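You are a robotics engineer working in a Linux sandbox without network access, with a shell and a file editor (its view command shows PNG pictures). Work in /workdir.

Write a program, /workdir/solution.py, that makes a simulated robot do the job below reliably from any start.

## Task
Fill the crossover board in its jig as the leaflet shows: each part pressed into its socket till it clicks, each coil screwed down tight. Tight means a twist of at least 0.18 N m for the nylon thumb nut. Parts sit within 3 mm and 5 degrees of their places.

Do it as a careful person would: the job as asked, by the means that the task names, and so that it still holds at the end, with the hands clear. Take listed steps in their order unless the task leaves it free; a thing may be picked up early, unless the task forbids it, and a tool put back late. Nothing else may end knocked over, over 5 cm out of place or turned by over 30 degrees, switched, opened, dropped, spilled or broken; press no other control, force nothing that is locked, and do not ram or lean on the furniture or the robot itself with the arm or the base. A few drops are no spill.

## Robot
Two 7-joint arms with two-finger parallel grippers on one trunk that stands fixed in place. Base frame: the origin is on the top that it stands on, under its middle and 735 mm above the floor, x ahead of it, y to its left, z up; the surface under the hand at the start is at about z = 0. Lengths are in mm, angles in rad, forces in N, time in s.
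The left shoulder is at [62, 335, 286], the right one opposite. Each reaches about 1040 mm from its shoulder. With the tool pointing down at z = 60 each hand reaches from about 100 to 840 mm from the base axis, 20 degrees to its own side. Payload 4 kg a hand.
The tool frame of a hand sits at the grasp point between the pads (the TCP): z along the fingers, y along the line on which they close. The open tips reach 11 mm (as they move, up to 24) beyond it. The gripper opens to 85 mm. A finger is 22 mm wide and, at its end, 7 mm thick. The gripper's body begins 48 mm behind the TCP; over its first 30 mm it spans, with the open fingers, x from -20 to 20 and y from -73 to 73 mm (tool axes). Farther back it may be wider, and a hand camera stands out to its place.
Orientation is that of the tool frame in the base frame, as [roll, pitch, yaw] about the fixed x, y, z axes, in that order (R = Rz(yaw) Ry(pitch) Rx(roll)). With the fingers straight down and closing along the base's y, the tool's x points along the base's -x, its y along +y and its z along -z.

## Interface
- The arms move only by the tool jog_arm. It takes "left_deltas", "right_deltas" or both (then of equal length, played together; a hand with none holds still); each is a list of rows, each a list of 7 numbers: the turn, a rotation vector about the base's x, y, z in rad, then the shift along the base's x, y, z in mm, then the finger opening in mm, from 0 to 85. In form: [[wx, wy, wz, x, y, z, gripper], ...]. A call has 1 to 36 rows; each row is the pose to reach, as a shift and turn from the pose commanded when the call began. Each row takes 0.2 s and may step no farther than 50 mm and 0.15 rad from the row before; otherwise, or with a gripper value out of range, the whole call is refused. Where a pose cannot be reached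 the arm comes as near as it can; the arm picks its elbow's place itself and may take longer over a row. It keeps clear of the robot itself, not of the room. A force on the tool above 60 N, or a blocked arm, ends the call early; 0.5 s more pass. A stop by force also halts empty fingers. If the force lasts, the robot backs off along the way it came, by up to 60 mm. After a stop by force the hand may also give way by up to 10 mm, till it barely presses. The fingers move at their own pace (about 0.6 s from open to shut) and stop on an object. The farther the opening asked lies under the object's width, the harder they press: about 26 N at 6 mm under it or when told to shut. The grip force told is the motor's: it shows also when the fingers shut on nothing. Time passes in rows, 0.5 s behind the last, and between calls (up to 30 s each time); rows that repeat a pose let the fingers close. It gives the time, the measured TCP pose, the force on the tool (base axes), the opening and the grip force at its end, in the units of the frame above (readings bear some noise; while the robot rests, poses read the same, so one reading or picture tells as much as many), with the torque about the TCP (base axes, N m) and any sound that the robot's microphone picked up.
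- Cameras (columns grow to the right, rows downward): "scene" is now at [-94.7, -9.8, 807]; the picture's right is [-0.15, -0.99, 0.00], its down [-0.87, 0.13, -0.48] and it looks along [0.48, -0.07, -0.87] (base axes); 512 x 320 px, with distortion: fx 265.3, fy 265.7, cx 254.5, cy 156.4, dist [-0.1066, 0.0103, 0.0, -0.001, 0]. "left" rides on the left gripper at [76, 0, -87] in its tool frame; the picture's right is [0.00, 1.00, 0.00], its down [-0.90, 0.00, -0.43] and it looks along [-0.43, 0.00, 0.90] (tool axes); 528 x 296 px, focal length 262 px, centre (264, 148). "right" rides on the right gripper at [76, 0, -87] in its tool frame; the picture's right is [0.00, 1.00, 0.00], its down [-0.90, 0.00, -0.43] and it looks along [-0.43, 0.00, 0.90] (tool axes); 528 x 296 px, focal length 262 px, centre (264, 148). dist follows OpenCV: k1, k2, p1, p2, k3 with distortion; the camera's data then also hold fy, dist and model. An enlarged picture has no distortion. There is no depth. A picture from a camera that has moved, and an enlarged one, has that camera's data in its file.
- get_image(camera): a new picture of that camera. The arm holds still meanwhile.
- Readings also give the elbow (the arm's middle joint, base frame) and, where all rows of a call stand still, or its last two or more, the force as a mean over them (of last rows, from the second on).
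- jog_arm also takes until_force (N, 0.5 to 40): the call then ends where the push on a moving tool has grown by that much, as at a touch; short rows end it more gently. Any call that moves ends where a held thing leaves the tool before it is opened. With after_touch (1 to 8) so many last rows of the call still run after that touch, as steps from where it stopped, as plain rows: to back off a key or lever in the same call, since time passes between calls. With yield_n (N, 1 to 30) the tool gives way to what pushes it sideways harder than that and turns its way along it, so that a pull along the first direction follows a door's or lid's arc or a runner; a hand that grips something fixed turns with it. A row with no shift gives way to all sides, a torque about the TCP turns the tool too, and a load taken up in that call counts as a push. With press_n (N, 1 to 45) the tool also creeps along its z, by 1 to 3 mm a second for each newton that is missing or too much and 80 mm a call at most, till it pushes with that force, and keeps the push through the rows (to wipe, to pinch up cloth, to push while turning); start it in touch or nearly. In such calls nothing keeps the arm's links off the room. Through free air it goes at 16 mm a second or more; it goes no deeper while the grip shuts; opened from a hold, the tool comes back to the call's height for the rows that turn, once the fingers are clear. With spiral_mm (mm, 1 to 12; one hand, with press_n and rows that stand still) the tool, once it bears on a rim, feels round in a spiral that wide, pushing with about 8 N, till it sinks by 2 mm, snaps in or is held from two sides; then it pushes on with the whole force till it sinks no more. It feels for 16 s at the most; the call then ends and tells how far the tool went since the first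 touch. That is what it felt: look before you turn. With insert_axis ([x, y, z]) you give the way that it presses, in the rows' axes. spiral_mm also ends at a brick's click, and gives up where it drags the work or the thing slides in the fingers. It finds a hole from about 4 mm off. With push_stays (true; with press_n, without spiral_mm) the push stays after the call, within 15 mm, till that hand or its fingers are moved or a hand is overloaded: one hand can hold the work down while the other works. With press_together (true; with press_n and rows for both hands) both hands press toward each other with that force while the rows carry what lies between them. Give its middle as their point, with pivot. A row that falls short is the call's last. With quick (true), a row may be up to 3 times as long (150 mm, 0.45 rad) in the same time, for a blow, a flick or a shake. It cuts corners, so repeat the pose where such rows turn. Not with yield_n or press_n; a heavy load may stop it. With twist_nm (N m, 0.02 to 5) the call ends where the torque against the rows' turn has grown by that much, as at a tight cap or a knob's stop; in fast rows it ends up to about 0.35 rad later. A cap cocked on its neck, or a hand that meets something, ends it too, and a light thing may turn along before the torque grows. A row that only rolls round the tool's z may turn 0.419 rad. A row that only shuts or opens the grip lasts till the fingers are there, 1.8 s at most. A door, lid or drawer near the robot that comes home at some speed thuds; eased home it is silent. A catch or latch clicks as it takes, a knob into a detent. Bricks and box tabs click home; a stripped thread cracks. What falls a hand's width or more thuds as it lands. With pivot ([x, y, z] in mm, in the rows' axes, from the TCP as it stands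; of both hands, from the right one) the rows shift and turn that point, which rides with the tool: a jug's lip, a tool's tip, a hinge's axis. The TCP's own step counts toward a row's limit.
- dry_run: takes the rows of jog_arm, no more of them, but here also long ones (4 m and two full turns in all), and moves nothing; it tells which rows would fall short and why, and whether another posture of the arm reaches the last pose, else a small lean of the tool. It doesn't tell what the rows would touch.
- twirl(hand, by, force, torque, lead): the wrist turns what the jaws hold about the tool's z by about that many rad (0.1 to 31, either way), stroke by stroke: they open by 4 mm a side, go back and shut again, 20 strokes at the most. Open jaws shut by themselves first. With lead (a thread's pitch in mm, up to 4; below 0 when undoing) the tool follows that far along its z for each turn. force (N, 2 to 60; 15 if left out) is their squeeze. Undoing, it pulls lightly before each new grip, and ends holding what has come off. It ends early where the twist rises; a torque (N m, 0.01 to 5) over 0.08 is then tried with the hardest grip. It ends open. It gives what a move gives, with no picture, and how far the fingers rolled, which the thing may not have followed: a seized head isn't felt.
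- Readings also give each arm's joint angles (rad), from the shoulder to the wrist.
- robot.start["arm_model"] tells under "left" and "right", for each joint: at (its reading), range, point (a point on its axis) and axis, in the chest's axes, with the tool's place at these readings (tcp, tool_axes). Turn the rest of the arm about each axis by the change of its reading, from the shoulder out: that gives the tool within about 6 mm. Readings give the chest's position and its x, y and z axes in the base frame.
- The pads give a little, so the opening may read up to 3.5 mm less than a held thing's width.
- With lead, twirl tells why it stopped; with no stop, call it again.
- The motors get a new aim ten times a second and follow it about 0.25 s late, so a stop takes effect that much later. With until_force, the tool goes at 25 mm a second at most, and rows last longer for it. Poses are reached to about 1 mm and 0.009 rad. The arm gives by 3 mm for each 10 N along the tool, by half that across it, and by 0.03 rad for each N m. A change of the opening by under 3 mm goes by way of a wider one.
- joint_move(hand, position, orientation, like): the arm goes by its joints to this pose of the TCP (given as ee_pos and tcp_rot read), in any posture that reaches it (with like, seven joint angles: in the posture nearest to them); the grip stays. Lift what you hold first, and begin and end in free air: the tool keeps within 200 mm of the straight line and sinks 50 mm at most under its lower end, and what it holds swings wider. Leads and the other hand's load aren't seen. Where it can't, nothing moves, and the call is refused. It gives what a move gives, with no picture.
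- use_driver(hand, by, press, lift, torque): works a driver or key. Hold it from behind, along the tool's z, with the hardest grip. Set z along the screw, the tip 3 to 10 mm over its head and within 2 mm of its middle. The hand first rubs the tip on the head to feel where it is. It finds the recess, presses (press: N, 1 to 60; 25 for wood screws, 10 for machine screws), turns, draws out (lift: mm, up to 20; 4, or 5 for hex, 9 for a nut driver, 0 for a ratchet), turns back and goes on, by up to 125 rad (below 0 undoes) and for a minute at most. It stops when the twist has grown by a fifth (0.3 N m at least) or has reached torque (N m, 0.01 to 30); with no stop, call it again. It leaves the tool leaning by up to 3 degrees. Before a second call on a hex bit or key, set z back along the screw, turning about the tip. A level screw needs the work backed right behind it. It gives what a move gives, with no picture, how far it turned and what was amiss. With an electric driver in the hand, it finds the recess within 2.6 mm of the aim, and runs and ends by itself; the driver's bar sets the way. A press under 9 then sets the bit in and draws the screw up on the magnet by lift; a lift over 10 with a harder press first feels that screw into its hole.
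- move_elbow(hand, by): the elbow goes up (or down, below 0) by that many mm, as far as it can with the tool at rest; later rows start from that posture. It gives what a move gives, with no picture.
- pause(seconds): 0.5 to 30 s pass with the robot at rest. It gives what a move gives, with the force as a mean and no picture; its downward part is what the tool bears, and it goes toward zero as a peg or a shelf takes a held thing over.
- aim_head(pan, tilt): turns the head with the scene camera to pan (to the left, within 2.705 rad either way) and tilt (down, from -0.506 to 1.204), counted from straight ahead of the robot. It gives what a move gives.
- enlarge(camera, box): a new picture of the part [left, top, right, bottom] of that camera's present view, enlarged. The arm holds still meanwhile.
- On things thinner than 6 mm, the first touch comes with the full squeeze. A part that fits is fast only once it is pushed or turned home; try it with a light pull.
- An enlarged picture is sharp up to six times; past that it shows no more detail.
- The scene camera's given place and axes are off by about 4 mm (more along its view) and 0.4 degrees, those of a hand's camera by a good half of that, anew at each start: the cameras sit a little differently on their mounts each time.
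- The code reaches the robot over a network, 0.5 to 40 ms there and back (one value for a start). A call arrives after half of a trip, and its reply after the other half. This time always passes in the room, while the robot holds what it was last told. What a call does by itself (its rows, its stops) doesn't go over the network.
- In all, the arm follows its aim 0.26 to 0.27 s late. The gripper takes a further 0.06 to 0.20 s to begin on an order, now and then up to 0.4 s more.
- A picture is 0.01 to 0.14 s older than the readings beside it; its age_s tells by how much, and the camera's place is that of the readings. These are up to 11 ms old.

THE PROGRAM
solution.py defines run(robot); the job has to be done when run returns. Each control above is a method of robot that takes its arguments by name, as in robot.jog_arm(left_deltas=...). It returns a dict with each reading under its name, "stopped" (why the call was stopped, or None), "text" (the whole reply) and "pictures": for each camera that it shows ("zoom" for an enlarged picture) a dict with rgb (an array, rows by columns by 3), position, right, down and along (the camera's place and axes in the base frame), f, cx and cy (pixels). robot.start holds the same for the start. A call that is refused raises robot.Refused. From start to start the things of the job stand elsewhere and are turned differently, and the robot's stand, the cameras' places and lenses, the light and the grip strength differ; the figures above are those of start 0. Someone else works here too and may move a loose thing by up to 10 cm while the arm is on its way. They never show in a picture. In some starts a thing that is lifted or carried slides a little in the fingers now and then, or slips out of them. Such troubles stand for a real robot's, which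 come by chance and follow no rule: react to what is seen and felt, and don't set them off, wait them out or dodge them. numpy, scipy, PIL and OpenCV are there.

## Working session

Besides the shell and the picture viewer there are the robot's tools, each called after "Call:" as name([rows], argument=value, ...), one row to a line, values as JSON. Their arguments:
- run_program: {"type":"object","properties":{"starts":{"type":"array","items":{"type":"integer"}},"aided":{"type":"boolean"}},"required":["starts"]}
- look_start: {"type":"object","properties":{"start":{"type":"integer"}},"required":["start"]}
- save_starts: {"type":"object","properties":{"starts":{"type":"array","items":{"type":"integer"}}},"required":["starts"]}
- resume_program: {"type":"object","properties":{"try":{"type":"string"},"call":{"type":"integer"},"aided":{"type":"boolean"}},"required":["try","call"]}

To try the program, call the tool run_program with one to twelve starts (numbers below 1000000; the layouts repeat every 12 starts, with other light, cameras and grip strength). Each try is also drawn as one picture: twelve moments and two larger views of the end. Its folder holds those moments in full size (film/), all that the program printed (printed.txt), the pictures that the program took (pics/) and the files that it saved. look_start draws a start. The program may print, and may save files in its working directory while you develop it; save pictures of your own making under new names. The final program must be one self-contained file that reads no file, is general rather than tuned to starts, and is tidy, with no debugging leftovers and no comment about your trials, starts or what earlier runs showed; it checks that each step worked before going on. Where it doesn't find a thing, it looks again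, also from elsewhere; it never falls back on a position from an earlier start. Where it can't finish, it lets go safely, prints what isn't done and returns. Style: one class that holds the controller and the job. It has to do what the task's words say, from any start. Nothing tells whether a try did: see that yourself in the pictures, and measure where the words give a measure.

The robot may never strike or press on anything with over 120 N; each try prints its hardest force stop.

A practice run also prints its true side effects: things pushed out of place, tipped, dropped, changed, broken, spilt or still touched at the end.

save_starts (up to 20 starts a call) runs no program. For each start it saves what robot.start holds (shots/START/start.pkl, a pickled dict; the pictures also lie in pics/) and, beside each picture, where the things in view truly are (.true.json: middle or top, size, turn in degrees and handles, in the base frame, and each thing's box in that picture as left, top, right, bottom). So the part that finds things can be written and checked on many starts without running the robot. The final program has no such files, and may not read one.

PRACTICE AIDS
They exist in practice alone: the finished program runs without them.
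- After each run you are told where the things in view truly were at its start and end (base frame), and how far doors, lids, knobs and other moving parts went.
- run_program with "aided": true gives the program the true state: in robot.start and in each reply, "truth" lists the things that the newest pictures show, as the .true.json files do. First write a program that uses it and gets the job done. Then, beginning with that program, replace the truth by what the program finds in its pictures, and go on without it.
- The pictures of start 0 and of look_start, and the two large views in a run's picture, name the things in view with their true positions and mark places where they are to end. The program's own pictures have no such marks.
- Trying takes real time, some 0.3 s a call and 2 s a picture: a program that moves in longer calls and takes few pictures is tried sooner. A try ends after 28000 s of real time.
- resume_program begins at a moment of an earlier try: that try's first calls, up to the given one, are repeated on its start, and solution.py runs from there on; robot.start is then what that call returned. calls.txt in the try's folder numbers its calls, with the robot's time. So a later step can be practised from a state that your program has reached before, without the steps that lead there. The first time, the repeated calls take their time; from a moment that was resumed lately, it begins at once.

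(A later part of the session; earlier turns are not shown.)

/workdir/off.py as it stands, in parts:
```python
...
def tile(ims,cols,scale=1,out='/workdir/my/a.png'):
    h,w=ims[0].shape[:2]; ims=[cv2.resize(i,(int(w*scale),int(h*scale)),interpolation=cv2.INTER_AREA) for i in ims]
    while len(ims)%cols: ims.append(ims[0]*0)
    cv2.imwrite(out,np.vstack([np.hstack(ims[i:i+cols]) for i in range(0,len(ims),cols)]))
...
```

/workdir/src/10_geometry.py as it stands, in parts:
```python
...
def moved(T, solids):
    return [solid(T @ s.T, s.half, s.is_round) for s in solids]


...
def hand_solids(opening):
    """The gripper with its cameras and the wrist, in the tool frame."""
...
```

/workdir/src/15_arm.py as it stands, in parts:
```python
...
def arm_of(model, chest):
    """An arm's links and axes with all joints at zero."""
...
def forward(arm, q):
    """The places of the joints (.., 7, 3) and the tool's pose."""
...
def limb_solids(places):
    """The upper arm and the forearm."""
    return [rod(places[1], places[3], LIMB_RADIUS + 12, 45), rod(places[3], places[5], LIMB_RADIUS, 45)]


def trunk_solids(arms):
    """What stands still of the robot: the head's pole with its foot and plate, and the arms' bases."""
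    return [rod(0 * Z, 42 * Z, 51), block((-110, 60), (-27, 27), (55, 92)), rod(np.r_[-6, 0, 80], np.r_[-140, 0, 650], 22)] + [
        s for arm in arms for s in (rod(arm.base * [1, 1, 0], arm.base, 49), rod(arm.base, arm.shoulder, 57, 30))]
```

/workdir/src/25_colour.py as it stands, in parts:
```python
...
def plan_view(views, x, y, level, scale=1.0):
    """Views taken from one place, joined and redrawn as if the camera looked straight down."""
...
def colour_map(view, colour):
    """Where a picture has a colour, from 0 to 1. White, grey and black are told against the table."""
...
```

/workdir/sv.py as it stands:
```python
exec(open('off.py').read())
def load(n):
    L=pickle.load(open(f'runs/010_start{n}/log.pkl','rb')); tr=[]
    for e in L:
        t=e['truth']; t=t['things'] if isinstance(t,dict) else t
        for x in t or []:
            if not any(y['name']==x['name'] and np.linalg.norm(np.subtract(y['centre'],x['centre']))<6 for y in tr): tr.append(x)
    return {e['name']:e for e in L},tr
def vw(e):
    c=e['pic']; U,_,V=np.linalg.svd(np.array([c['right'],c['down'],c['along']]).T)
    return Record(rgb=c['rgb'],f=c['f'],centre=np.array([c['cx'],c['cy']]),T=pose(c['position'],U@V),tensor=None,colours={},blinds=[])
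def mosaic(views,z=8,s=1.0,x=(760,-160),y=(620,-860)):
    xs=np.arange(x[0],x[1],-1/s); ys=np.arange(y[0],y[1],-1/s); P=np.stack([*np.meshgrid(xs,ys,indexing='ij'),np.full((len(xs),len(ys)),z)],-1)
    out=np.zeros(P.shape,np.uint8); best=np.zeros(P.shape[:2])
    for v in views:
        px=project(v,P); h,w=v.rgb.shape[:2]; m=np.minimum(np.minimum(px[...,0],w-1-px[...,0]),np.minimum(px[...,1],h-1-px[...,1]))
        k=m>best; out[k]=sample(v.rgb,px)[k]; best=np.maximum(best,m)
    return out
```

```bash
cd /workdir; cat dev.py e5.py e6.py; cat t2.py; ls runs runs/006_start0 shots/0 shots/0/*
```

```text
import numpy as np, pickle, cv2, time
from scipy.spatial.transform import Rotation as Rot
def rz(a): return Rot.from_rotvec([0,0,a]).as_matrix()
def rx(a): return Rot.from_rotvec([a,0,0]).as_matrix()
def ry(a): return Rot.from_rotvec([0,a,0]).as_matrix()
DOWN=np.diag([-1.,1,-1])
D=np.pi/180
class Dev:
    def __init__(s, robot):
        s.r=robot; s.last=robot.start; s.grip={h:min(85,robot.start[h+'_opening']) for h in('left','right')}; s.log=[]
    def pose(s,h):
        return np.array(s.last[h+'_ee_pos'],float), Rot.from_euler('xyz',s.last[h+'_tcp_rot']).as_matrix()
    def call(s,name,**k):
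        t=time.time(); r=getattr(s.r,name)(**k)
        if 'left_ee_pos' in r: s.last=r
        if r.get('stopped'): print('STOPPED',name,r['stopped'])
        return r
    def rows(s,h,p,R,g,step=40,ast=0.14,n=None):
        p0,R0=s.pose(h); w=Rot.from_matrix(R@R0.T).as_rotvec(); d=np.array(p,float)-p0
        n=n or max(1,int(np.ceil(max(np.linalg.norm(d)/step,np.linalg.norm(w)/ast))))
        return [[*map(float,w*i/n),*map(float,d*i/n),float(g)] for i in range(1,n+1)]
    def move(s,h,p,R=None,g=None,step=40,hold=0,**k):
        if R is None: R=s.pose(h)[1]
        if g is not None: s.grip[h]=g
        rows=s.rows(h,p,R,s.grip[h],step); rows+=[rows[-1]]*hold
        return s.call('jog_arm',**{h+'_deltas':rows},**k)
    def setgrip(s,h,g):
        s.grip[h]=g
        return s.call('jog_arm',**{h+'_deltas':[[0,0,0,0,0,0,g]]})
    def keep(s,name,r):
        p=list(r['pictures'].values())[0]
        s.log.append(dict(name=name,pic=p,state={k:v for k,v in s.last.items() if k not in('pictures','text')},truth=r.get('truth')))
        pickle.dump(s.log,open('log.pkl','wb'))
        return p
    def shot(s,name,cam): return s.keep(name,s.call('get_image',camera=cam))
    def zoom(s,name,cam,box): return s.keep(name,s.call('enlarge',camera=cam,box=[int(b) for b in box]))
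    def campose(s,h):
        p,R=s.pose(h); return p+R@[76,0,-87], R@np.array([[0,1,0],[-.9018,0,-.4321],[-.4321,0,.9018]]).T
    def zoomat(s,name,h,P,w):
        c,R=s.campose(h); q=R.T@(np.array(P)-c); u=264+262*q[0]/q[2]; v=148+262*q[1]/q[2]
        hh=w*296/528
        u=np.clip(u,w/2,528-w/2); v=np.clip(v,hh/2,296-hh/2)
        return s.zoom(name,h,[u-w/2,v-hh/2,u+w/2,v+hh/2])
    def lookpose(s,P,R,dist,off=0):
        d=R@ry(off)@np.array([-.4321,0,.9018]); return np.array(P)-d*dist-R@[76,0,-87]
    def show(s,h,tag=''):
        l=s.last; print(tag,'t',l['time'],'p',l[h+'_ee_pos'],'rot',l[h+'_tcp_rot'],'F',l[h+'_contact_force'],'T',l[h+'_ft_torque'],'op',l[h+'_opening'],'gf',l[h+'_gripper_force'],'q',l[h+'_joint angles'], [x for x in l['text'].split('\n') if not x.startswith(('left','right','time','chest','head'))])
Rotation=Rot
np.set_printoptions(precision=2,suppress=True,linewidth=200)
def frame(z,x):
    z=unit(z); x=unit(np.array(x,float)-z*np.dot(z,x)); return np.stack([x,np.cross(z,x),z],1)
def jm(d,h,p,R,sw=None,tag=''):
    if not hasattr(d,'arms'): d.arms={k:Arm(d.r.start['arm_model'][k],d.r.start['chest position']) for k in('left','right')}
    a=d.arms[h]; S=np.radians(np.arange(-100,101,10.)) if sw is None else np.radians([float(sw)])
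    q,m=a.inverse(np.array(p,float),R,S); i=np.argmax(np.minimum(m,.45)-.1*np.abs(S))
    t0=d.last['time']; t=time.time()
    try: r=d.call('joint_move',hand=h,position=[float(x) for x in p],orientation=Rot.from_matrix(R).as_euler('xyz').tolist(),like=q[i].tolist())
    except d.r.Refused as e: print('REFUSED',tag,e,q[i],m[i]); return False
    pp,RR=d.pose(h)
    print(tag,'jm dt',round(r['time']-t0,1),'real',round(time.time()-t,1),'sw',round(S[i]/D),'m',m[i].round(2),'err',pp-p,Rot.from_matrix(RR@R.T).as_rotvec()*1000,'q',q[i],'dq',np.array(r[h+'_joint angles'])-q[i],[x for x in r['text'].split('\n') if not x.startswith(('left','right','time','chest','head'))])
    return True
def scenezoom(d,name,P,w):
    c=d.scene; q=np.array([c['right'],c['down'],c['along']])@(np.array(P)-c['position']); x=q[:2]/q[2]; r2=x@x
    x=x*(1+c['dist'][0]*r2+c['dist'][1]*r2*r2); u=c['cx']+c['f']*x[0]; v=c['cy']+c['fy']*x[1]; hh=w*320/512
    u=np.clip(u,w/2,512-w/2); v=np.clip(v,hh/2,320-hh/2)
    return d.zoom(name,'scene',[u-w/2,v-hh/2,u+w/2,v+hh/2])
class Dev2(Dev):
    def __init__(s,robot):
        super().__init__(robot); s.cmd={h:s.pose(h) for h in('left','right')}
        s.arms={k:Arm(robot.start['arm_model'][k],robot.start['chest position']) for k in('left','right')}
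    def q(s,h): return np.array(s.last[h+'_joint angles'])
    def play(s,paths,**k):
        n=max(len(v) for v in paths.values()); out=None
        for i in range(0,n,36):
            a={}
            for h,v in paths.items():
                v=(v+[v[-1]]*n)[i:min(n,i+36)]; p0,R0=s.cmd[h]
                a[h+'_deltas']=[[*map(float,Rot.from_matrix(R@R0.T).as_rotvec()),*map(float,p-p0),float(s.grip[h])] for p,R in v]; s.cmd[h]=v[-1]
            out=s.call('jog_arm',**a,**k)
            if out['stopped'] or 'press_n' in k:
                for h in paths: s.cmd[h]=s.pose(h)
                break
        return out
    def linepath(s,h,p,R=None,step=40):
        p0,R0=s.cmd[h]; R=R0 if R is None else R; p=np.array(p,float); w=Rot.from_matrix(R@R0.T).as_rotvec()
        n=max(1,int(np.ceil(max(np.linalg.norm(p-p0)/step,np.linalg.norm(w)/.14))))
        return [(p0+(p-p0)*i/n,Rot.from_rotvec(w*i/n).as_matrix()@R0) for i in range(1,n+1)]
    def move(s,h,p,R=None,g=None,step=40,hold=0,**k):
        if g is not None: s.grip[h]=g
        v=s.linepath(h,p,R,step); return s.play({h:v+[v[-1]]*hold},**k)
    def jpath(s,h,p,R):
        a=s.arms[h]; S=np.radians(np.arange(-60,61,10.)); q,m=a.inverse(np.array(p,float),R,S); i=np.argmax(np.minimum(m,.45)-.2*np.abs(S))
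        if m[i]<0.05: print('margin',m[i],q[i])
        P,RR=a.forward(s.q(h)+(q[i]-s.q(h))*np.linspace(0,1,900)[:,None]); P=P[:,-1]
        c=np.r_[0,np.cumsum(np.maximum(np.linalg.norm(np.diff(P,axis=0),axis=1)/42,Rot.from_matrix(RR[1:]@RR[:-1].transpose(0,2,1)).magnitude()/.13))]
        n=int(np.ceil(c[-1])); idx=np.searchsorted(c,c[-1]*np.arange(1,n)/n)
        s.want=q[i]
        return [(P[j],RR[j]) for j in idx]+[(np.array(p,float),R)]
    def go(s,**t):
        t0=s.last['time']; v={h:s.jpath(h,*x) for h,x in t.items()}; s.play(v)
        for h,x in t.items():
            p,R=s.pose(h); print(h,'rows',len(v[h]),'dt',round(s.last['time']-t0,1),'err',p-x[0],Rot.from_matrix(R@x[1].T).as_rotvec()*1000,'q',s.q(h),'want',s.want,[x for x in s.last['text'].split('\n') if not x.startswith(('left','right','time','chest','head'))])
    def fine(s,h,p,R,n=2):
        for _ in range(n):
            pm,Rm=s.pose(h); pc,Rc=s.cmd[h]; s.move(h,pc+p-pm,R@Rm.T@Rc,hold=1); pm,Rm=s.pose(h)
            print('  fine',pm-p,Rot.from_matrix(Rm@R.T).as_rotvec()*1000)
def tipz(g): return np.sqrt(57.5**2-(g/2-5.5)**2)-33.3
OUT=rz(np.pi)@DOWN
def run(robot):
    d=Dev2(robot); T=time.time(); print('clock',T%10000)
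    try: exB(d)
    finally: print('real',time.time()-T)
def exA(d):
    d.grip={'left':70,'right':38}
    RL=rz(-.6)@OUT; RR=rz(-.3)@OUT
    d.go(left=([388.4,143.2,75],RL),right=([403.6,-620.5,75],RR))
    d.play({'left':d.linepath('left',[388.4,143.2,21],step=20),'right':d.linepath('right',[403.6,-620.5,27.5],step=20)})
    d.grip={'left':45,'right':14}
    d.play({'left':[d.cmd['left']],'right':[d.cmd['right']]}); d.show('left','shut')
    d.play({'left':d.linepath('left',[388.4,143.2,85]),'right':d.linepath('right',[403.6,-620.5,100])})
    d.zoomat('coil_in','left',d.pose('left')[0]+[0,0,-8],300)
    S=np.array([372,-82.,0])
    d.go(left=(S+[0,0,76],RL)); d.show('left','over'); d.zoomat('coil_in2','left',d.pose('left')[0]+[0,0,-8],300)
    d.move('left',S+[0,0,32],step=5,until_force=6); d.show('left','down')
    d.setgrip('left',68); d.show('left','open')
    d.move('left',S+[0,0,110]); d.zoomat('coil_on','left',S+[0,0,35],200)
    az=np.arctan2(253,310); RR=rz(az+2.4)@OUT
    d.go(left=([400,250,200],RL),right=(S+[0,0,82],RR)); d.show('right','over')
    d.move('right',S+[0,0,64],step=2,until_force=3); d.show('right','down')
    z=d.pose('right')[0][2]; tot=0
    for k in range(7):
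        t=time.time(); n=12; a=.4
        d.grip['right']=14
        path=[(S+[0,0,z-(tot+a*i)/6.283],rz(-a*i)@RR) for i in range(1,n+1)]
        d.play({'right':path},twist_nm=.2); d.show('right',f'stroke{k}'); tot+=a*n
        if d.last['stopped']: break
        d.setgrip('right',32)
        d.play({'right':[(S+[0,0,z-tot/6.283],rz(-a*i)@RR) for i in range(n-1,-1,-1)]}); d.setgrip('right',14); print(time.time()-t,d.last['time'])
    t=time.time(); r=d.call('twirl',hand='right',by=12,lead=1.0,torque=0.3); d.show('right','twirl'); print(time.time()-t)
    d.zoomat('nut_t','right',S+[0,0,50],140)
def mat(p,R):
    T=np.eye(4); T[:3,:3]=R; T[:3,3]=p; return T
def plug(d,n,A,B,P,top,size,zoff,cover,S,xdir,err=(0,0,0)):
    L,Tk,H=size; top=unit([*top,0]); c=np.sqrt(.5); sg=1 if A=='right' else -1
    RP=frame(top,np.cross([0,0,1],top)); TP=mat([*P,Tk/2],RP)
    RA=frame([0,0,-1],-top); pA=TP[:3,3]+top*zoff; pA[2]=2+tipz(L)
    d.grip[A]=L+14; d.grip[B]=Tk+14
    d.go(**{A:(pA+[0,0,50],RA),B:([400,60+sg*200,220],OUT)}); d.move(A,pA,step=20,hold=1); d.setgrip(A,max(0,L-9)); d.show(A,'shut')
    G=np.linalg.inv(mat(*d.pose(A)))@TP; G[1,3]=0
    d.move(A,pA+[0,0,70]); d.zoomat(n+'A',A,(mat(*d.pose(A))@G)[:3,3],160)
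    Hh=np.array([400,0,110.]); zA=np.array([0,sg*c,-c]); zB=np.array([0,-sg*c,-c]); RA=frame(zA,zB); RB=frame(zB,[1,0,0])
    pA=Hh-RA@G[:3,3]; pB=Hh-zB*(H/2-cover+tipz(Tk))
    d.go(**{A:(pA,RA),B:(pB-zB*60,RB)}); d.zoomat(n+'hB',B,Hh,140)
    pB+=d.pose(A)[0]-pA
    d.move(B,pB,step=15,hold=1); d.show(B,'around'); d.setgrip(B,max(0,Tk-9)); d.show(B,'Bshut'); d.show(A,'A')
    GB=np.linalg.inv(mat(*d.pose(B)))@mat(*d.pose(A))@G; GB[1,3]=0
    d.setgrip(A,L+14); d.show(B,'Aopen'); d.move(A,pA-zA*70); d.zoomat(n+'mA',A,Hh,100); d.zoomat(n+'mB',B,Hh,140)
    RB=frame([0,0,-1],xdir); p=np.array([*S,20.7+H/2])-RB@GB[:3,3]+err
    d.go(**{A:([400,-100-sg*350,220],OUT),B:(p+[0,0,40],RB)}); d.move(B,p+[0,0,9],step=15,hold=2); d.show(B,f'over {p}')
    d.zoomat(n+'o',B,[*S,25],140)
    for z in (6,5,4,3,2,1,0,-1,-2,-3,-4,-5,-6):
        d.move(B,p+[0,0,z],hold=2); l=d.last; print(z,np.array(l[B+'_ee_pos'])-p,l[B+'_contact_force'],l[B+'_ft_torque'],[x for x in l['text'].split('\n') if not x.startswith(('left','right','time','chest','head'))])
        if l[B+'_contact_force'][2]>22: break
    d.zoomat(n+'i',B,[*S,25],140)
    d.move(B,d.pose(B)[0]+[0,0,1.5],hold=2); d.show(B,'pull')
    d.setgrip(B,Tk+10); d.move(B,p+[0,0,80]); d.zoomat(n+'e',B,[*S,25],140)
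def exB(d):
    plug(d,'yel','right','left',(191.7,143.1),(1,.01),(32,18,28),-3,18,(315,-132),[1,0,0])
    plug(d,'fuse','right','left',(186.9,-185.1),(-.8,.59),(20,9,16),-12,8,(267,-148),[0,-1,0])
OUT=rz(np.pi)@DOWN
def run(robot):
    d=Dev2(robot); T=time.time()
    def at(h,az,r,z):
        s=1 if h=='left' else -1; a=s*az*D
        return (np.array([62,s*335,z])+rz(a)@[r,0,0],rz(a)@OUT)
    d.play({h:d.linepath(h,d.cmd[h][0]*[1,1,0]+[-60,0,330]) for h in('left','right')})
    d.go(**{h:at(h,66,400,300) for h in('left','right')})
    d.call('aim_head',pan=-0.1,tilt=1.1)
    d.shot('scene','scene')
    for j in range(3):
        for i in range(3):
            w,h=184,115; x=i*(512-w)/2; y=35+j*(285-35-h)/2
            d.zoom(f't{j}{i}','scene',[x,y,x+w,y+h])
    for h in('left','right'):
        d.shot('park_'+h,h)
        for i in range(2): d.zoom(f'park_{h}{i}',h,[i*228,60,i*228+300,60+168])
    d.go(left=at('left',-25,380,330),right=at('right',-5,400,330))
    for h in('left','right'): d.shot('look_'+h,h)
exec(open('off.py').read())
XC=pickle.load(open('my/cal0.pkl','rb'))
E={e['name']:e for e in pickle.load(open('runs/006_start0/log.pkl','rb'))}
def view(n,h):
    e=E[n]; s=e['state']; d=XC[6+6*(h=='left'):][:6]; c=e['pic']
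    T=pose(s[h+'_ee_pos'],Rotation.from_euler('xyz',s[h+'_tcp_rot']).as_matrix())
    return Record(rgb=c['rgb'],f=c['f'],centre=np.array([c['cx'],c['cy']]),T=T@pose(d[:3]+[76,0,-87],axes([-.4321,0,.9018],Y)@spin(d[3:]/1000)),tensor=None,colours={},blinds=moved(T,finger_solids(85)))
ims=[]
for n,k,h,P in [('fuse','fuse','left',[190,-187,5]),('blue','blue capacitor','left',[144,-213,10]),('yel','yellow capacitor','left',[189,143,9]),('grey','grey terminal block','left',[221,-105,7]),('res','resistor','left',[155,-81,6]),('red','red capacitor','left',[456,193,6]),('coil','large coil','left',[388,143,12]),('nut','thumb nut','right',[404,-621,7]),('green','green terminal block','right',[424,-450,7])]:
    V=[view(n+'0',h),view(n+'1',h)]; kd=KINDS[k]; t=time.time()
    if kd.bore: Rs=np.eye(3)[None]
    else: Rs=np.concatenate([turn(2,np.arange(0,360,6)*DEG)@turn(0,s*90*DEG) for s in ((1,-1) if kd.keyed else (1,))])
    g=np.arange(-8,8.1,1.3); sh=np.array([[a,b,0] for a in g for b in g])
    fits=rough_fits(k,V,pose([P[0],P[1],kd.half[2 if kd.bore else 1]],Rs),sh,.8,4); t1=time.time()
    J=sorted([judge(k,V,fine_fit(k,V,T,(T,stiffness_of(np.eye(3),(5,5,5),(20,20,20))))) for T in fits],key=lambda j:-j.score)
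    j=J[0]; print(n,round(t1-t,2),round(time.time()-t1,2),np.array([x.score for x in J]),np.array([j.edges,j.colour,j.pins]),j.T[:3,3],j.T[2,:3]/DEG,j.T[:3,2])
    if n in('fuse','res','nut'):
        T=j.T.copy()
        if n!='nut': T[:3,:3]=axes(T[:3,2]*[1,1,0],T[:3,0]*[1,1,0])
        else: T[:3,:3]=np.eye(3)
        T[2,3]=kd.half[2 if kd.bore else 1]
        T=fine_fit(k,V,T,(T,stiffness_of(np.eye(3),(5,5,.01),(.01,.01,20))),(.7,.5,.4)); print(judge(k,V,T).score)
        ims+=[big(k,t,v,mm=19) for t in (j.T,T) for v in V]
tile(ims,4,1)
shots/0/start.pkl

runs:
002_start1
003_start0
004_start0
005_start0
006_start0
007_start0
008_start0
008_start12
009_start0
010_start12
010_start13
010_start14
010_start15
010_start16
010_start17
010_start18
010_start19
010_start20
010_start21
010_start22
010_start23

runs/006_start0:
calls.txt
film
film.png
log.pkl
pics
printed.txt
solution.py

shots/0:
pics
start.pkl

shots/0/pics:
000_left.json
000_left.png
000_left.true.json
000_right.json
000_right.png
000_right.true.json
000_scene.json
000_scene.png
000_scene.true.json
```

View /workdir/my/a.png

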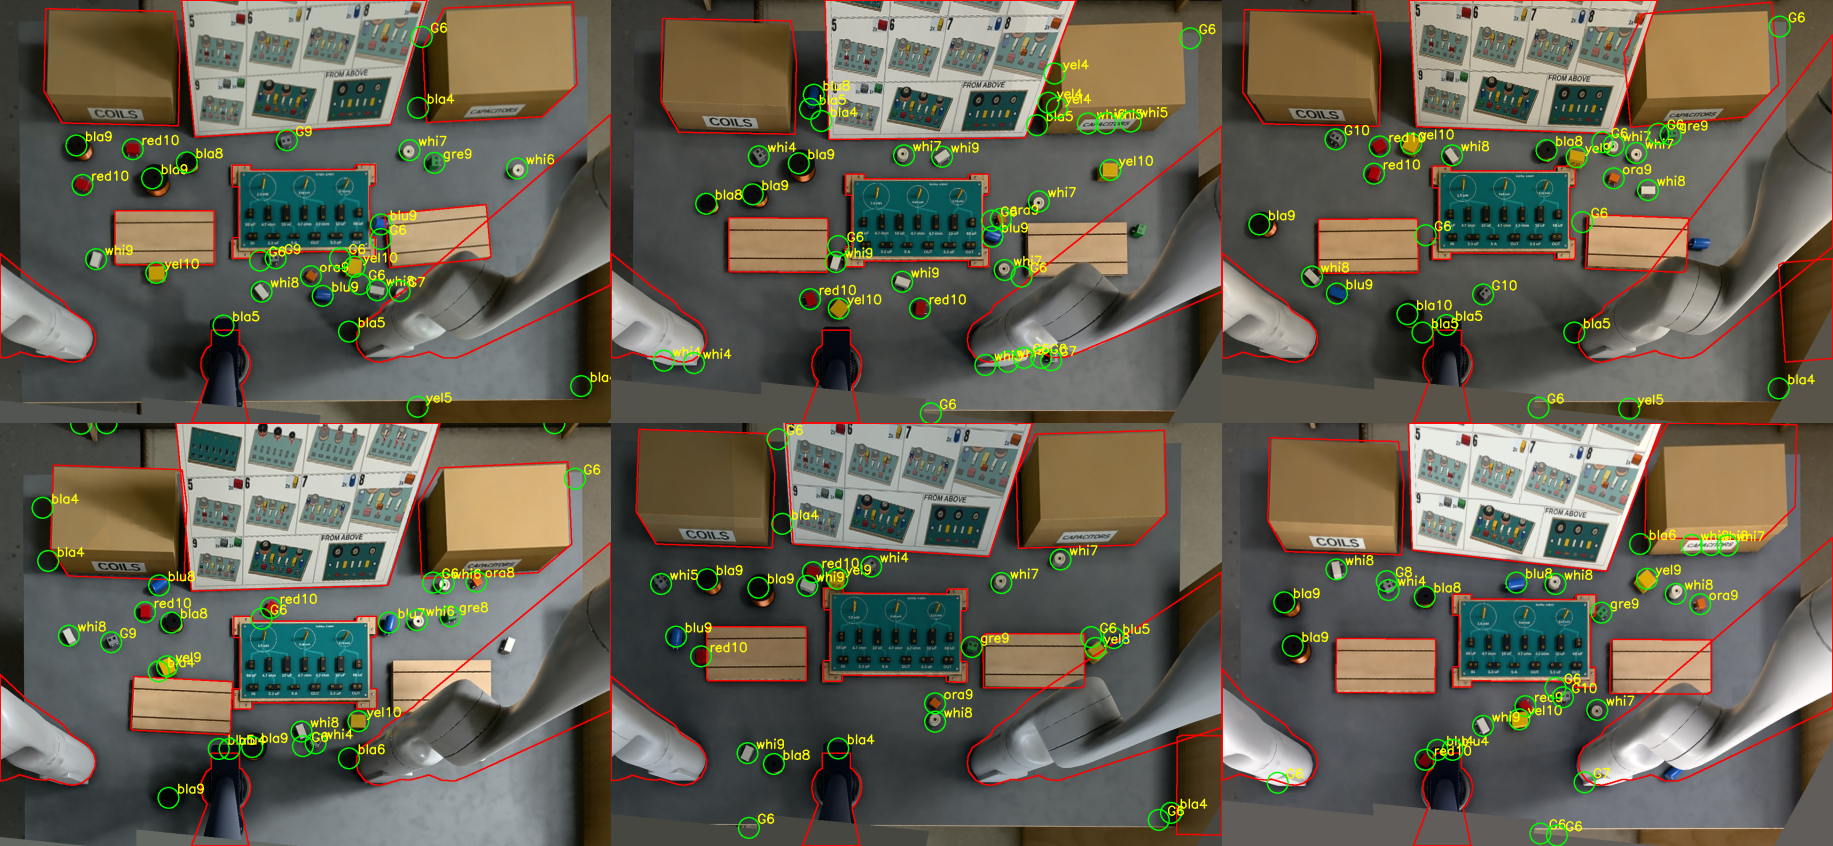

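View /workdir/my/b.png

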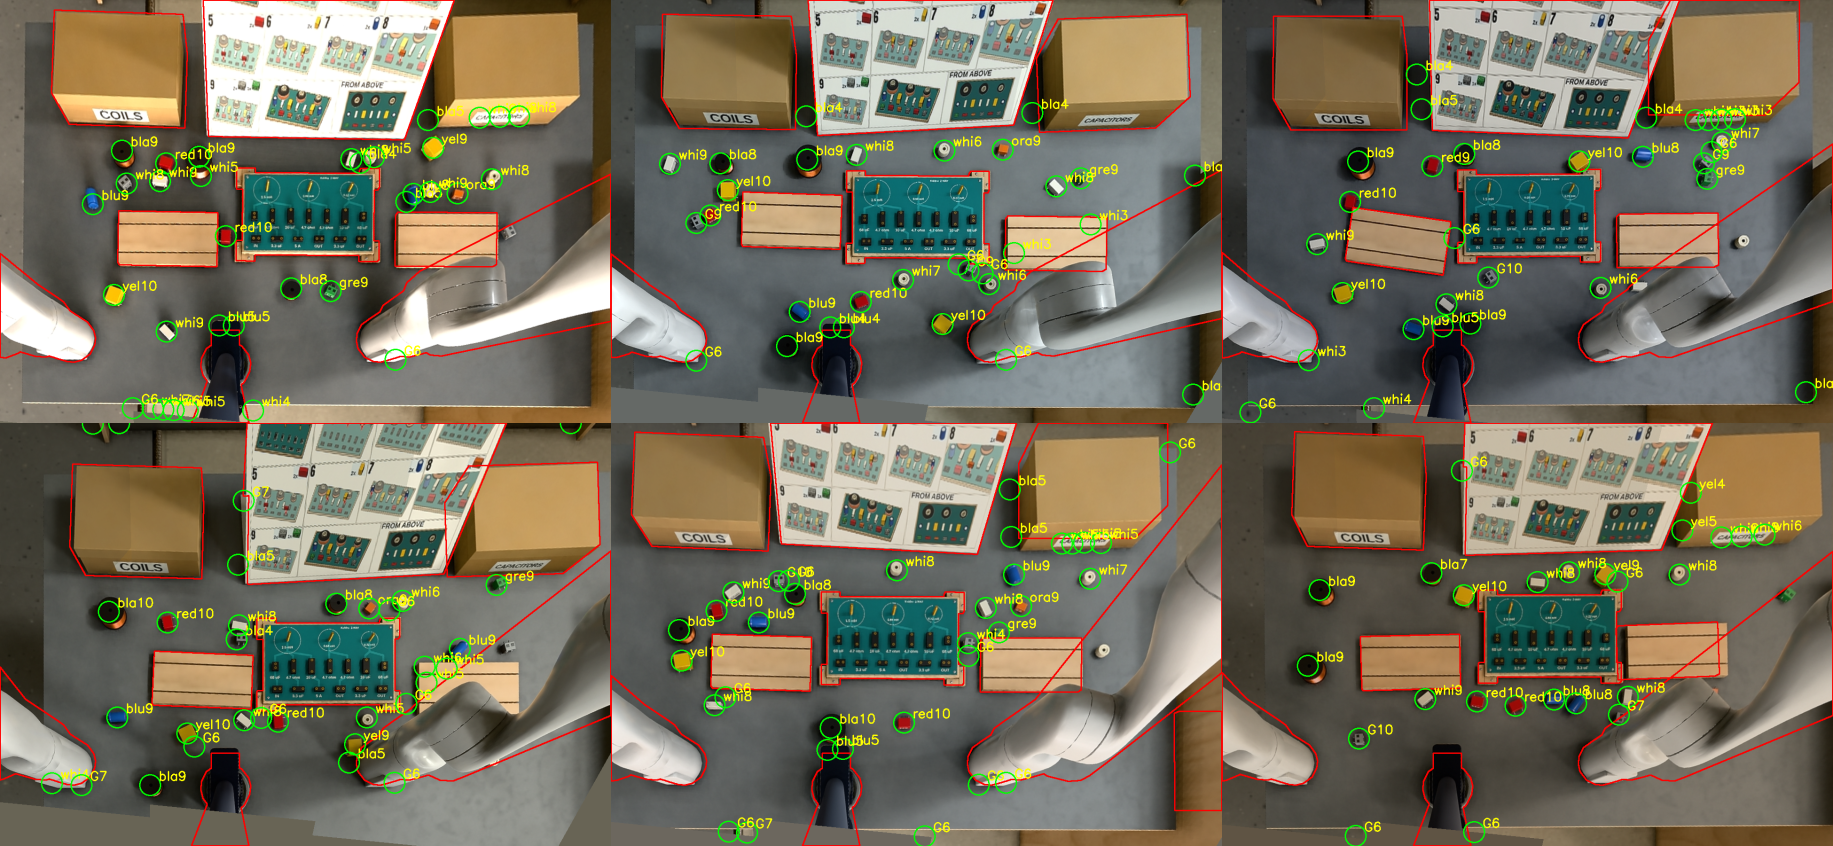

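```bash
cd /workdir; cat > t9.py <<'E'
exec(open('sv.py').read())
st=pickle.load(open('shots/0/start.pkl','rb')); A={h:arm_of(st['arm_model'][h],st['chest position']) for h in HANDS}
ims=[]
for n in (13,18,20,22,23,14):
    E,tr=load(n); t=time.time(); p=plan_view([vw(E[k]) for k in sorted([k for k in E if k[0]=='t'],key=lambda k:abs(int(k[1])-1)+abs(int(k[2])-1))],(-120,780),(-820,480),10)
    body=trunk_solids(A.values())
    for h in HANDS:
        P,T=forward(A[h],np.array(E['scene']['state'][h+'_joint angles'])); body+=limb_solids(P)+moved(T,hand_solids(85))
    p.blinds=body
    im=p.rgb[:,:,::-1].copy(); im[...,0]=255*colour_map(p,'wood'); ims.append(im)
    print(n,E['scene']['state']['right_joint angles'],E['scene']['state']['right_elbow'],forward(A['right'],np.array(E['scene']['state']['right_joint angles']))[0][3], p.T[:3,3])
tile(ims,3,.4)
E
python3 t9.py; cat shots/0/pics/000_scene.true.json | head -c 900; python3 -c "
import pickle;s=pickle.load(open('/workdir/shots/0/start.pkl','rb'));print(s['arm_model']['right']['range'],s.keys());print({k:v for k,v in s['pictures']['scene'].items() if k!='rgb'})"
```

```text
13 [-0.766, 0.251, 0.506, 1.616, -0.124, 1.304, 0.136] [132.0, -408.1, 693.0] [ 133.32 -409.06  692.7 ] [-96.7  -6.5 804.8]
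18 [-1.489, 0.278, -0.442, 1.581, 0.12, 1.312, -0.124] [61.1, -443.1, 690.2] [  63.39 -443.08  691.24] [-96.7  -6.4 804.8]
20 [-1.016, 0.244, 0.18, 1.6, -0.04, 1.299, 0.045] [109.3, -419.0, 693.7] [ 109.61 -420.33  693.91] [-96.6  -6.5 804.9]
22 [-0.271, 0.449, 1.316, 1.627, -0.44, 1.408, 0.485] [236.6, -390.2, 661.5] [ 238.74 -390.23  662.26] [-96.6  -6.4 804.9]
23 [-0.798, 0.255, 0.464, 1.607, -0.117, 1.311, 0.131] [130.2, -414.1, 692.2] [ 131.82 -412.28  692.32] [-96.6  -6.4 804.9]
14 [-0.258, 0.469, 1.353, 1.623, -0.461, 1.426, 0.503] [245.8, -391.0, 658.8] [ 246.74 -390.05  658.4 ] [-96.5  -6.5 804.9]
{"time_s": 0.0, "things": [{"name": "large copper coil", "centre": [388.0, 143.0, 12.0], "size": [55.0, 55.0, 24.0], "yaw": 136.0, "tilt": 0, "foot_top_z": [0.0, 24.0], "box": [181, 143, 199, 161]}, {"name": "medium copper coil", "centre": [460.0, 303.0, 10.0], "size": [45.0, 45.0, 20.0], "yaw": 170.0, "tilt": 0, "foot_top_z": [0.0, 20.0], "box": [138, 134, 152, 149]}, {"name": "small copper coil", "centre": [428.0, 71.0, 9.0], "size": [35.0, 35.0, 17.0], "yaw": 0.0, "tilt": 0, "foot_top_z": [0.0, 17.0], "box": [205, 134, 216, 146]}, {"name": "blue capacitor", "centre": [144.0, -213.0, 10.0], "size": [20.0, 20.0, 40.0], "yaw": -98.0, "tilt": 90, "foot_top_z": [0.0, 20.0], "box": [300, 201, 313, 208]}, {"name": "ceramic resistor", "centre": [225.0, 277.0, 6.0], "size": [11.0, 30.0, 22.0], "yaw": 73.0, "tilt": 90, "foot_top_z": [0.0, 11.0], "box": [147, 198, 156, 208]}, {"name": "yellow ca[[-3.05433, 3.05433], [-2.19911, 2.19911], [-3.05433, 3.05433], [0.03491, 2.53073], [-3.05433, 3.05433], [-2.04204, 2.04204], [-3.05433, 3.05433]] dict_keys(['stopped', 'text', 'time', 'left_ee_pos', 'left_tcp_rot', 'left_contact_force', 'left_ft_torque', 'left_opening', 'left_gripper_force',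 'left_joint angles', 'left_elbow', 'right_ee_pos', 'right_tcp_rot', 'right_contact_force', 'right_ft_torque', 'right_opening', 'right_gripper_force', 'right_joint angles', 'right_elbow', 'chest position', 'chest axes', 'head pan, tilt', 'pictures', 'arm_model'])
{'position': array([-94.7,  -9.8, 807. ]), 'right': array([-0.1476, -0.989 ,  0.    ]), 'down': array([-0.8653,  0.1291, -0.4844]), 'along': array([ 0.4791, -0.0715, -0.8749]), 'f': 265.3, 'cx': 254.5, 'cy': 156.4, 'fy': 265.7, 'dist': array([-0.1066,  0.0103,  0.    , -0.001 ,  0.    ]), 'model': 'radial', 'age_s': 0.029}
```

View /workdir/my/a.png

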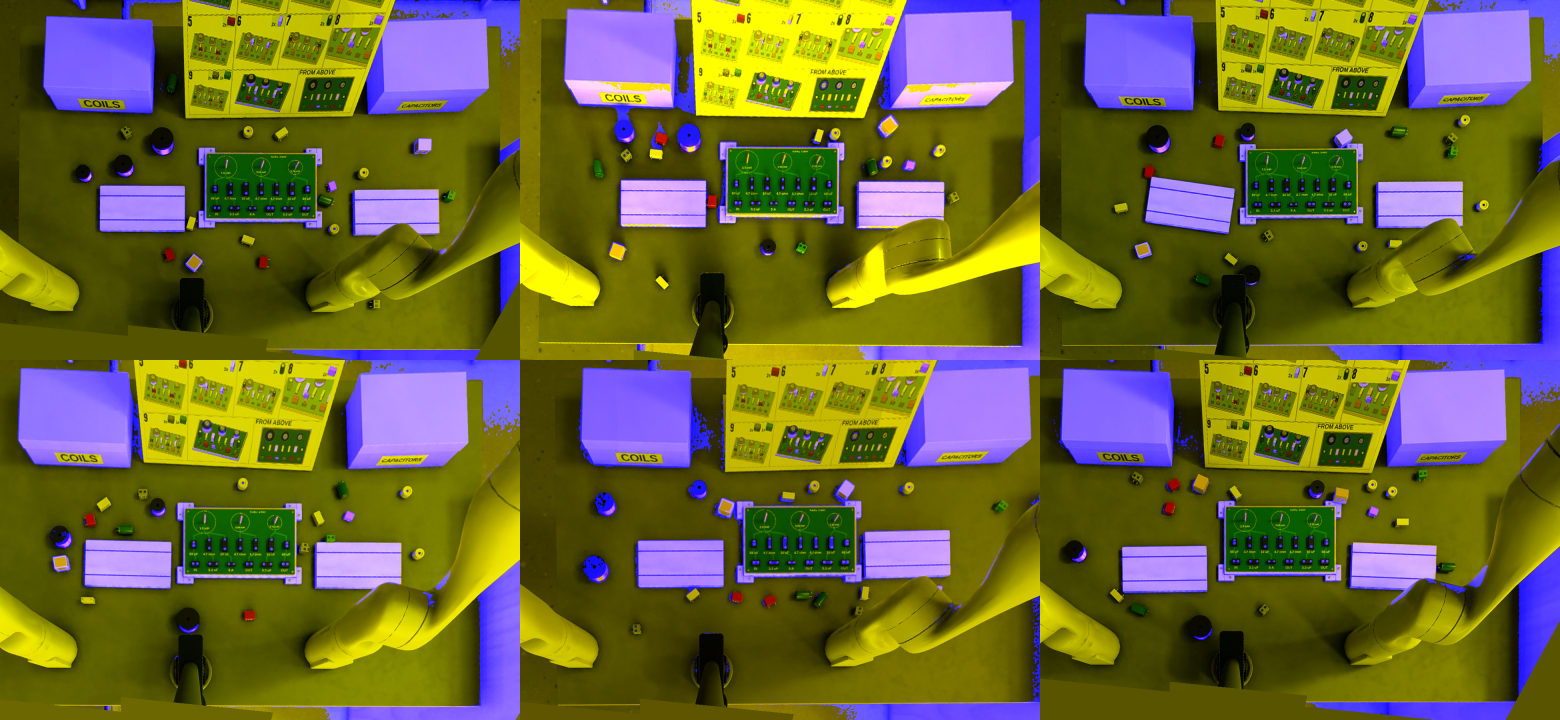

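```bash
cd /workdir; cut -c1-260 runs/009_start0/printed.txt | head -48; grep -h -i "short" runs/00*/printed.txt | cut -c1-420 | head -8; grep -h -i "elbow" runs/00*/printed.txt | cut -c1-300 | head -5
```

```text
clock 6156.17986702919
right rows 49 dt 10.9 err [-0.4   0.43  0.17] [ 3.64 -3.96  2.6 ] q [ 0.84  0.86 -0.8   1.65  0.73  0.95  1.24] want [ 0.2   0.2   0.    1.94  0.    1.   -0.2 ] []
left rows 25 dt 10.9 err [-0.3 -1.3  1.2] [-0.59 -0.    2.  ] q [ 0.41  0.19  0.25  1.95 -0.06  1.01 -0.14] want [ 0.2   0.2   0.    1.94  0.    1.   -0.2 ] []
shut t 13.9 p [187.9, 143.1, 25.7] rot [3.14, 0.0, -3.133] F [-0.1, 0.2, -0.3] T [0.0, 0.03, 0.0] op 31.9 gf 25.3 q [0.869, 0.935, -0.735, 1.679, 0.799, 0.852, 1.194] []
right rows 36 dt 7.8 err [ 0.4  -1.2  -0.42] [ 1.62 -4.65  4.13] q [-0.06  0.67 -0.46  2.15 -1.33  0.49 -0.59] want [ 0.16  0.47 -0.    2.16 -1.23  0.83  0.87] []
left rows 7 dt 7.8 err [-1.6   0.47  0.97] [ 1.81 -0.   -2.  ] q [ 0.07  0.47 -0.12  2.16 -1.2   0.79  0.84] want [ 0.16  0.47 -0.    2.16 -1.23  0.83  0.87] []
around t 24.6 p [399.9, 12.8, 123.3] rot [2.358, 0.002, -0.002] F [-0.2, 0.5, 0.3] T [0.0, 0.01, 0.02] op 32.5 gf 0.0 q [0.141, 0.611, -0.188, 2.154, -1.398, 0.651, 0.99] []
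Bshut t 25.7 p [399.9, 12.9, 123.2] rot [2.358, 0.002, -0.002] F [0.0, 1.2, 0.5] T [-0.09, 0.0, -0.1] op 17.8 gf 20.3 q [0.141, 0.611, -0.188, 2.155, -1.398, 0.651, 0.99] []
A t 25.7 p [400.8, -15.8, 118.4] rot [-3.136, 0.787, -1.562] F [0.2, -0.2, -0.1] T [0.14, 0.03, 0.1] op 31.9 gf 25.9 q [-0.059, 0.67, -0.454, 2.154, -1.332, 0.49, -0.595] []
Aopen t 26.9 p [399.9, 12.8, 123.2] rot [2.358, 0.002, -0.002] F [0.2, 0.5, -0.1] T [0.0, -0.02, 0.01] op 17.8 gf 20.2 q [0.141, 0.611, -0.188, 2.154, -1.398, 0.651, 0.99] []
right rows 14 dt 4.2 err [ 1.5  2.8 -2. ] [-1.59  1.   -2.  ] q [-0.45  0.24 -0.15  1.9   0.04  1.01  0.28] want [ 1.07  0.73  0.    1.51  0.    0.9  -1.07] []
left rows 9 dt 4.2 err [-1.18 -0.9   0.94] [1.59 0.   0.  ] q [ 1.43  0.79  0.62  1.52 -0.52  1.   -0.66] want [ 1.07  0.73  0.    1.51  0.    0.9  -1.07] []
over [ 314.08 -132.     54.56] t 33.5 p [314.2, -132.1, 64.5] rot [-3.14, 0.0, 0.0] F [0.6, 1.0, 0.1] T [0.0, 0.0, 0.03] op 17.8 gf 20.0 q [1.408, 0.836, 0.593, 1.546, -0.543, 0.929, -0.639] []
6 [-0.58 -0.2   6.64] [1.0, 0.7, 0.4] [-0.02, -0.02, 0.0] []
5 [-0.58  0.    5.94] [-0.5, -0.4, 2.2] [0.03, -0.01, 0.04] []
4 [ 0.12 -0.1   5.04] [-0.5, 0.7, 3.2] [-0.01, 0.04, 0.0] []
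3 [ 0.22 -0.1   4.64] [-0.9, 1.5, 3.8] [0.03, 0.02, -0.05] []
2 [ 0.32 -0.1   4.54] [-0.9, 1.0, 4.0] [0.08, 0.05, -0.07] []
1 [ 0.42 -0.1   3.74] [-1.2, 1.5, 5.5] [0.05, 0.06, -0.01] []
0 [ 0.32 -0.1   3.24] [0.8, 0.5, 5.8] [0.06, -0.01, -0.05] []
-1 [ 0.22 -0.1   2.64] [0.2, 1.7, 6.8] [0.08, 0.04, 0.02] []
-2 [ 0.42 -0.2   1.24] [0.4, 2.4, 6.6] [0.08, 0.01, 0.01] []
-3 [ 0.42 -0.1  -0.06] [-0.1, 1.2, 6.7] [0.08, 0.0, -0.01] ['heard: snap']
-4 [ 0.62 -0.2  -0.06] [-0.6, 2.4, 7.7] [0.12, 0.13, -0.05] []
-5 [ 0.62 -0.2  -0.16] [-2.0, 2.5, 9.9] [0.1, 0.14, -0.03] []
-6 [ 0.62 -0.2  -0.16] [-0.5, 2.5, 10.6] [0.11, 0.17, 0.0] []
pull t 50.2 p [314.4, -131.9, 54.7] rot [-3.138, 0.0, 0.0] F [-0.4, 0.1, 0.4] T [0.03, 0.04, 0.02] op 17.8 gf 20.2 q [1.401, 0.852, 0.581, 1.552, -0.548, 0.909, -0.634] []
margin -0.0810885025840058 [ 0.78  0.28  0.    2.61 -0.    0.25 -1.42]
right rows 10 dt 4.4 err [26.24 -2.58  8.28] [ 3.2   3.86 50.45] q [ 0.12  0.36 -0.7   2.53  0.59  0.4  -1.93] want [ 0.2   0.2   0.    1.94  0.    1.   -0.2 ] []
left rows 11 dt 4.4 err [  9.9 -35.5  -6.1] [-19.72  20.88  12.2 ] q [ 0.89  0.3   0.79  1.91 -0.27  1.05  0.01] want [ 0.2   0.2   0.    1.94  0.    1.   -0.2 ] []
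shut t 61.1 p [224.3, -192.7, 67.5] rot [3.137, 0.007, -0.579] F [0.8, -0.2, 0.1] T [-0.04, 0.0, -0.03] op 11.1 gf 0.1 q [-0.206, 0.979, -1.501, 2.531, 1.244, 1.054, -2.794] []
real 79.54094767570496
Traceback (most recent call last):
  File "solution.py", line 182, in run
    try: exB(d)
         ~~~^^^
  File "solution.py", line 240, in exB
    plug(d,'fuse','right','left',(186.9,-185.1),(-.8,.59),(20,9,16),-12,8,(267,-148),[0,-1,0])
    ~~~~^^^^^^^^^^^^^^^^^^^^^^^^^^^^^^^^^^^^^^^^^^^^^^^^^^^^^^^^^^^^^^^^^^^^^^^^^^^^^^^^^^^^^^
  File "solution.py", line 224, in plug
    d.go(**{A:(pA,RA),B:(pB-zB*60,RB)}); d.zoomat(n+'hB',B,Hh,140)
    ~~~~^^^^^^^^^^^^^^^^^^^^^^^^^^^^^^^
  File "solution.py", line 100, in go
    t0=s.last['time']; v={h:s.jpath(h,*x) for h,x in t.items()}; s.play(v)
{'stopped': None, 'text': 'right hand would fall short: row 1 (row 1: joint 4 at its end (1 is at the shoulder); short by 194.0 mm and 0.0 rad; no clear posture reaches the last pose from here)', 'right hand would fall short': 'row 1 (row 1: joint 4 at its end (1 is at the shoulder); short by 194.0 mm and 0.0 rad; no clear posture reaches the last pose from here)', 'pictures': {}}
{'stopped': None, 'text': 'right hand would fall short: row 1 (row 1: joint 4 at its end (1 is at the shoulder); short by 473.0 mm and 0.0 rad; no clear posture reaches the last pose from here; it does with the tool turned by [0.0, 0.262, 0.0] rad about the base axes)', 'right hand would fall short': 'row 1 (row 1: joint 4 at its end (1 is at the shoulder); short by 473.0 mm and 0.0 rad; no clear posture reaches the 
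left_elbow: [158.9, 353.7, 694.8]
right_elbow: [153.9, -300.2, 693.0]
dict_keys(['stopped', 'text', 'time', 'left_ee_pos', 'left_tcp_rot', 'left_contact_force', 'left_ft_torque', 'left_opening', 'left_gripper_force', 'left_joint angles', 'left_elbow', 'right_ee_pos', 'right_tcp_rot', 'right_contact_force', 'right_ft_torque', 'right_opening', 'right_gripper_force', 'ri
```

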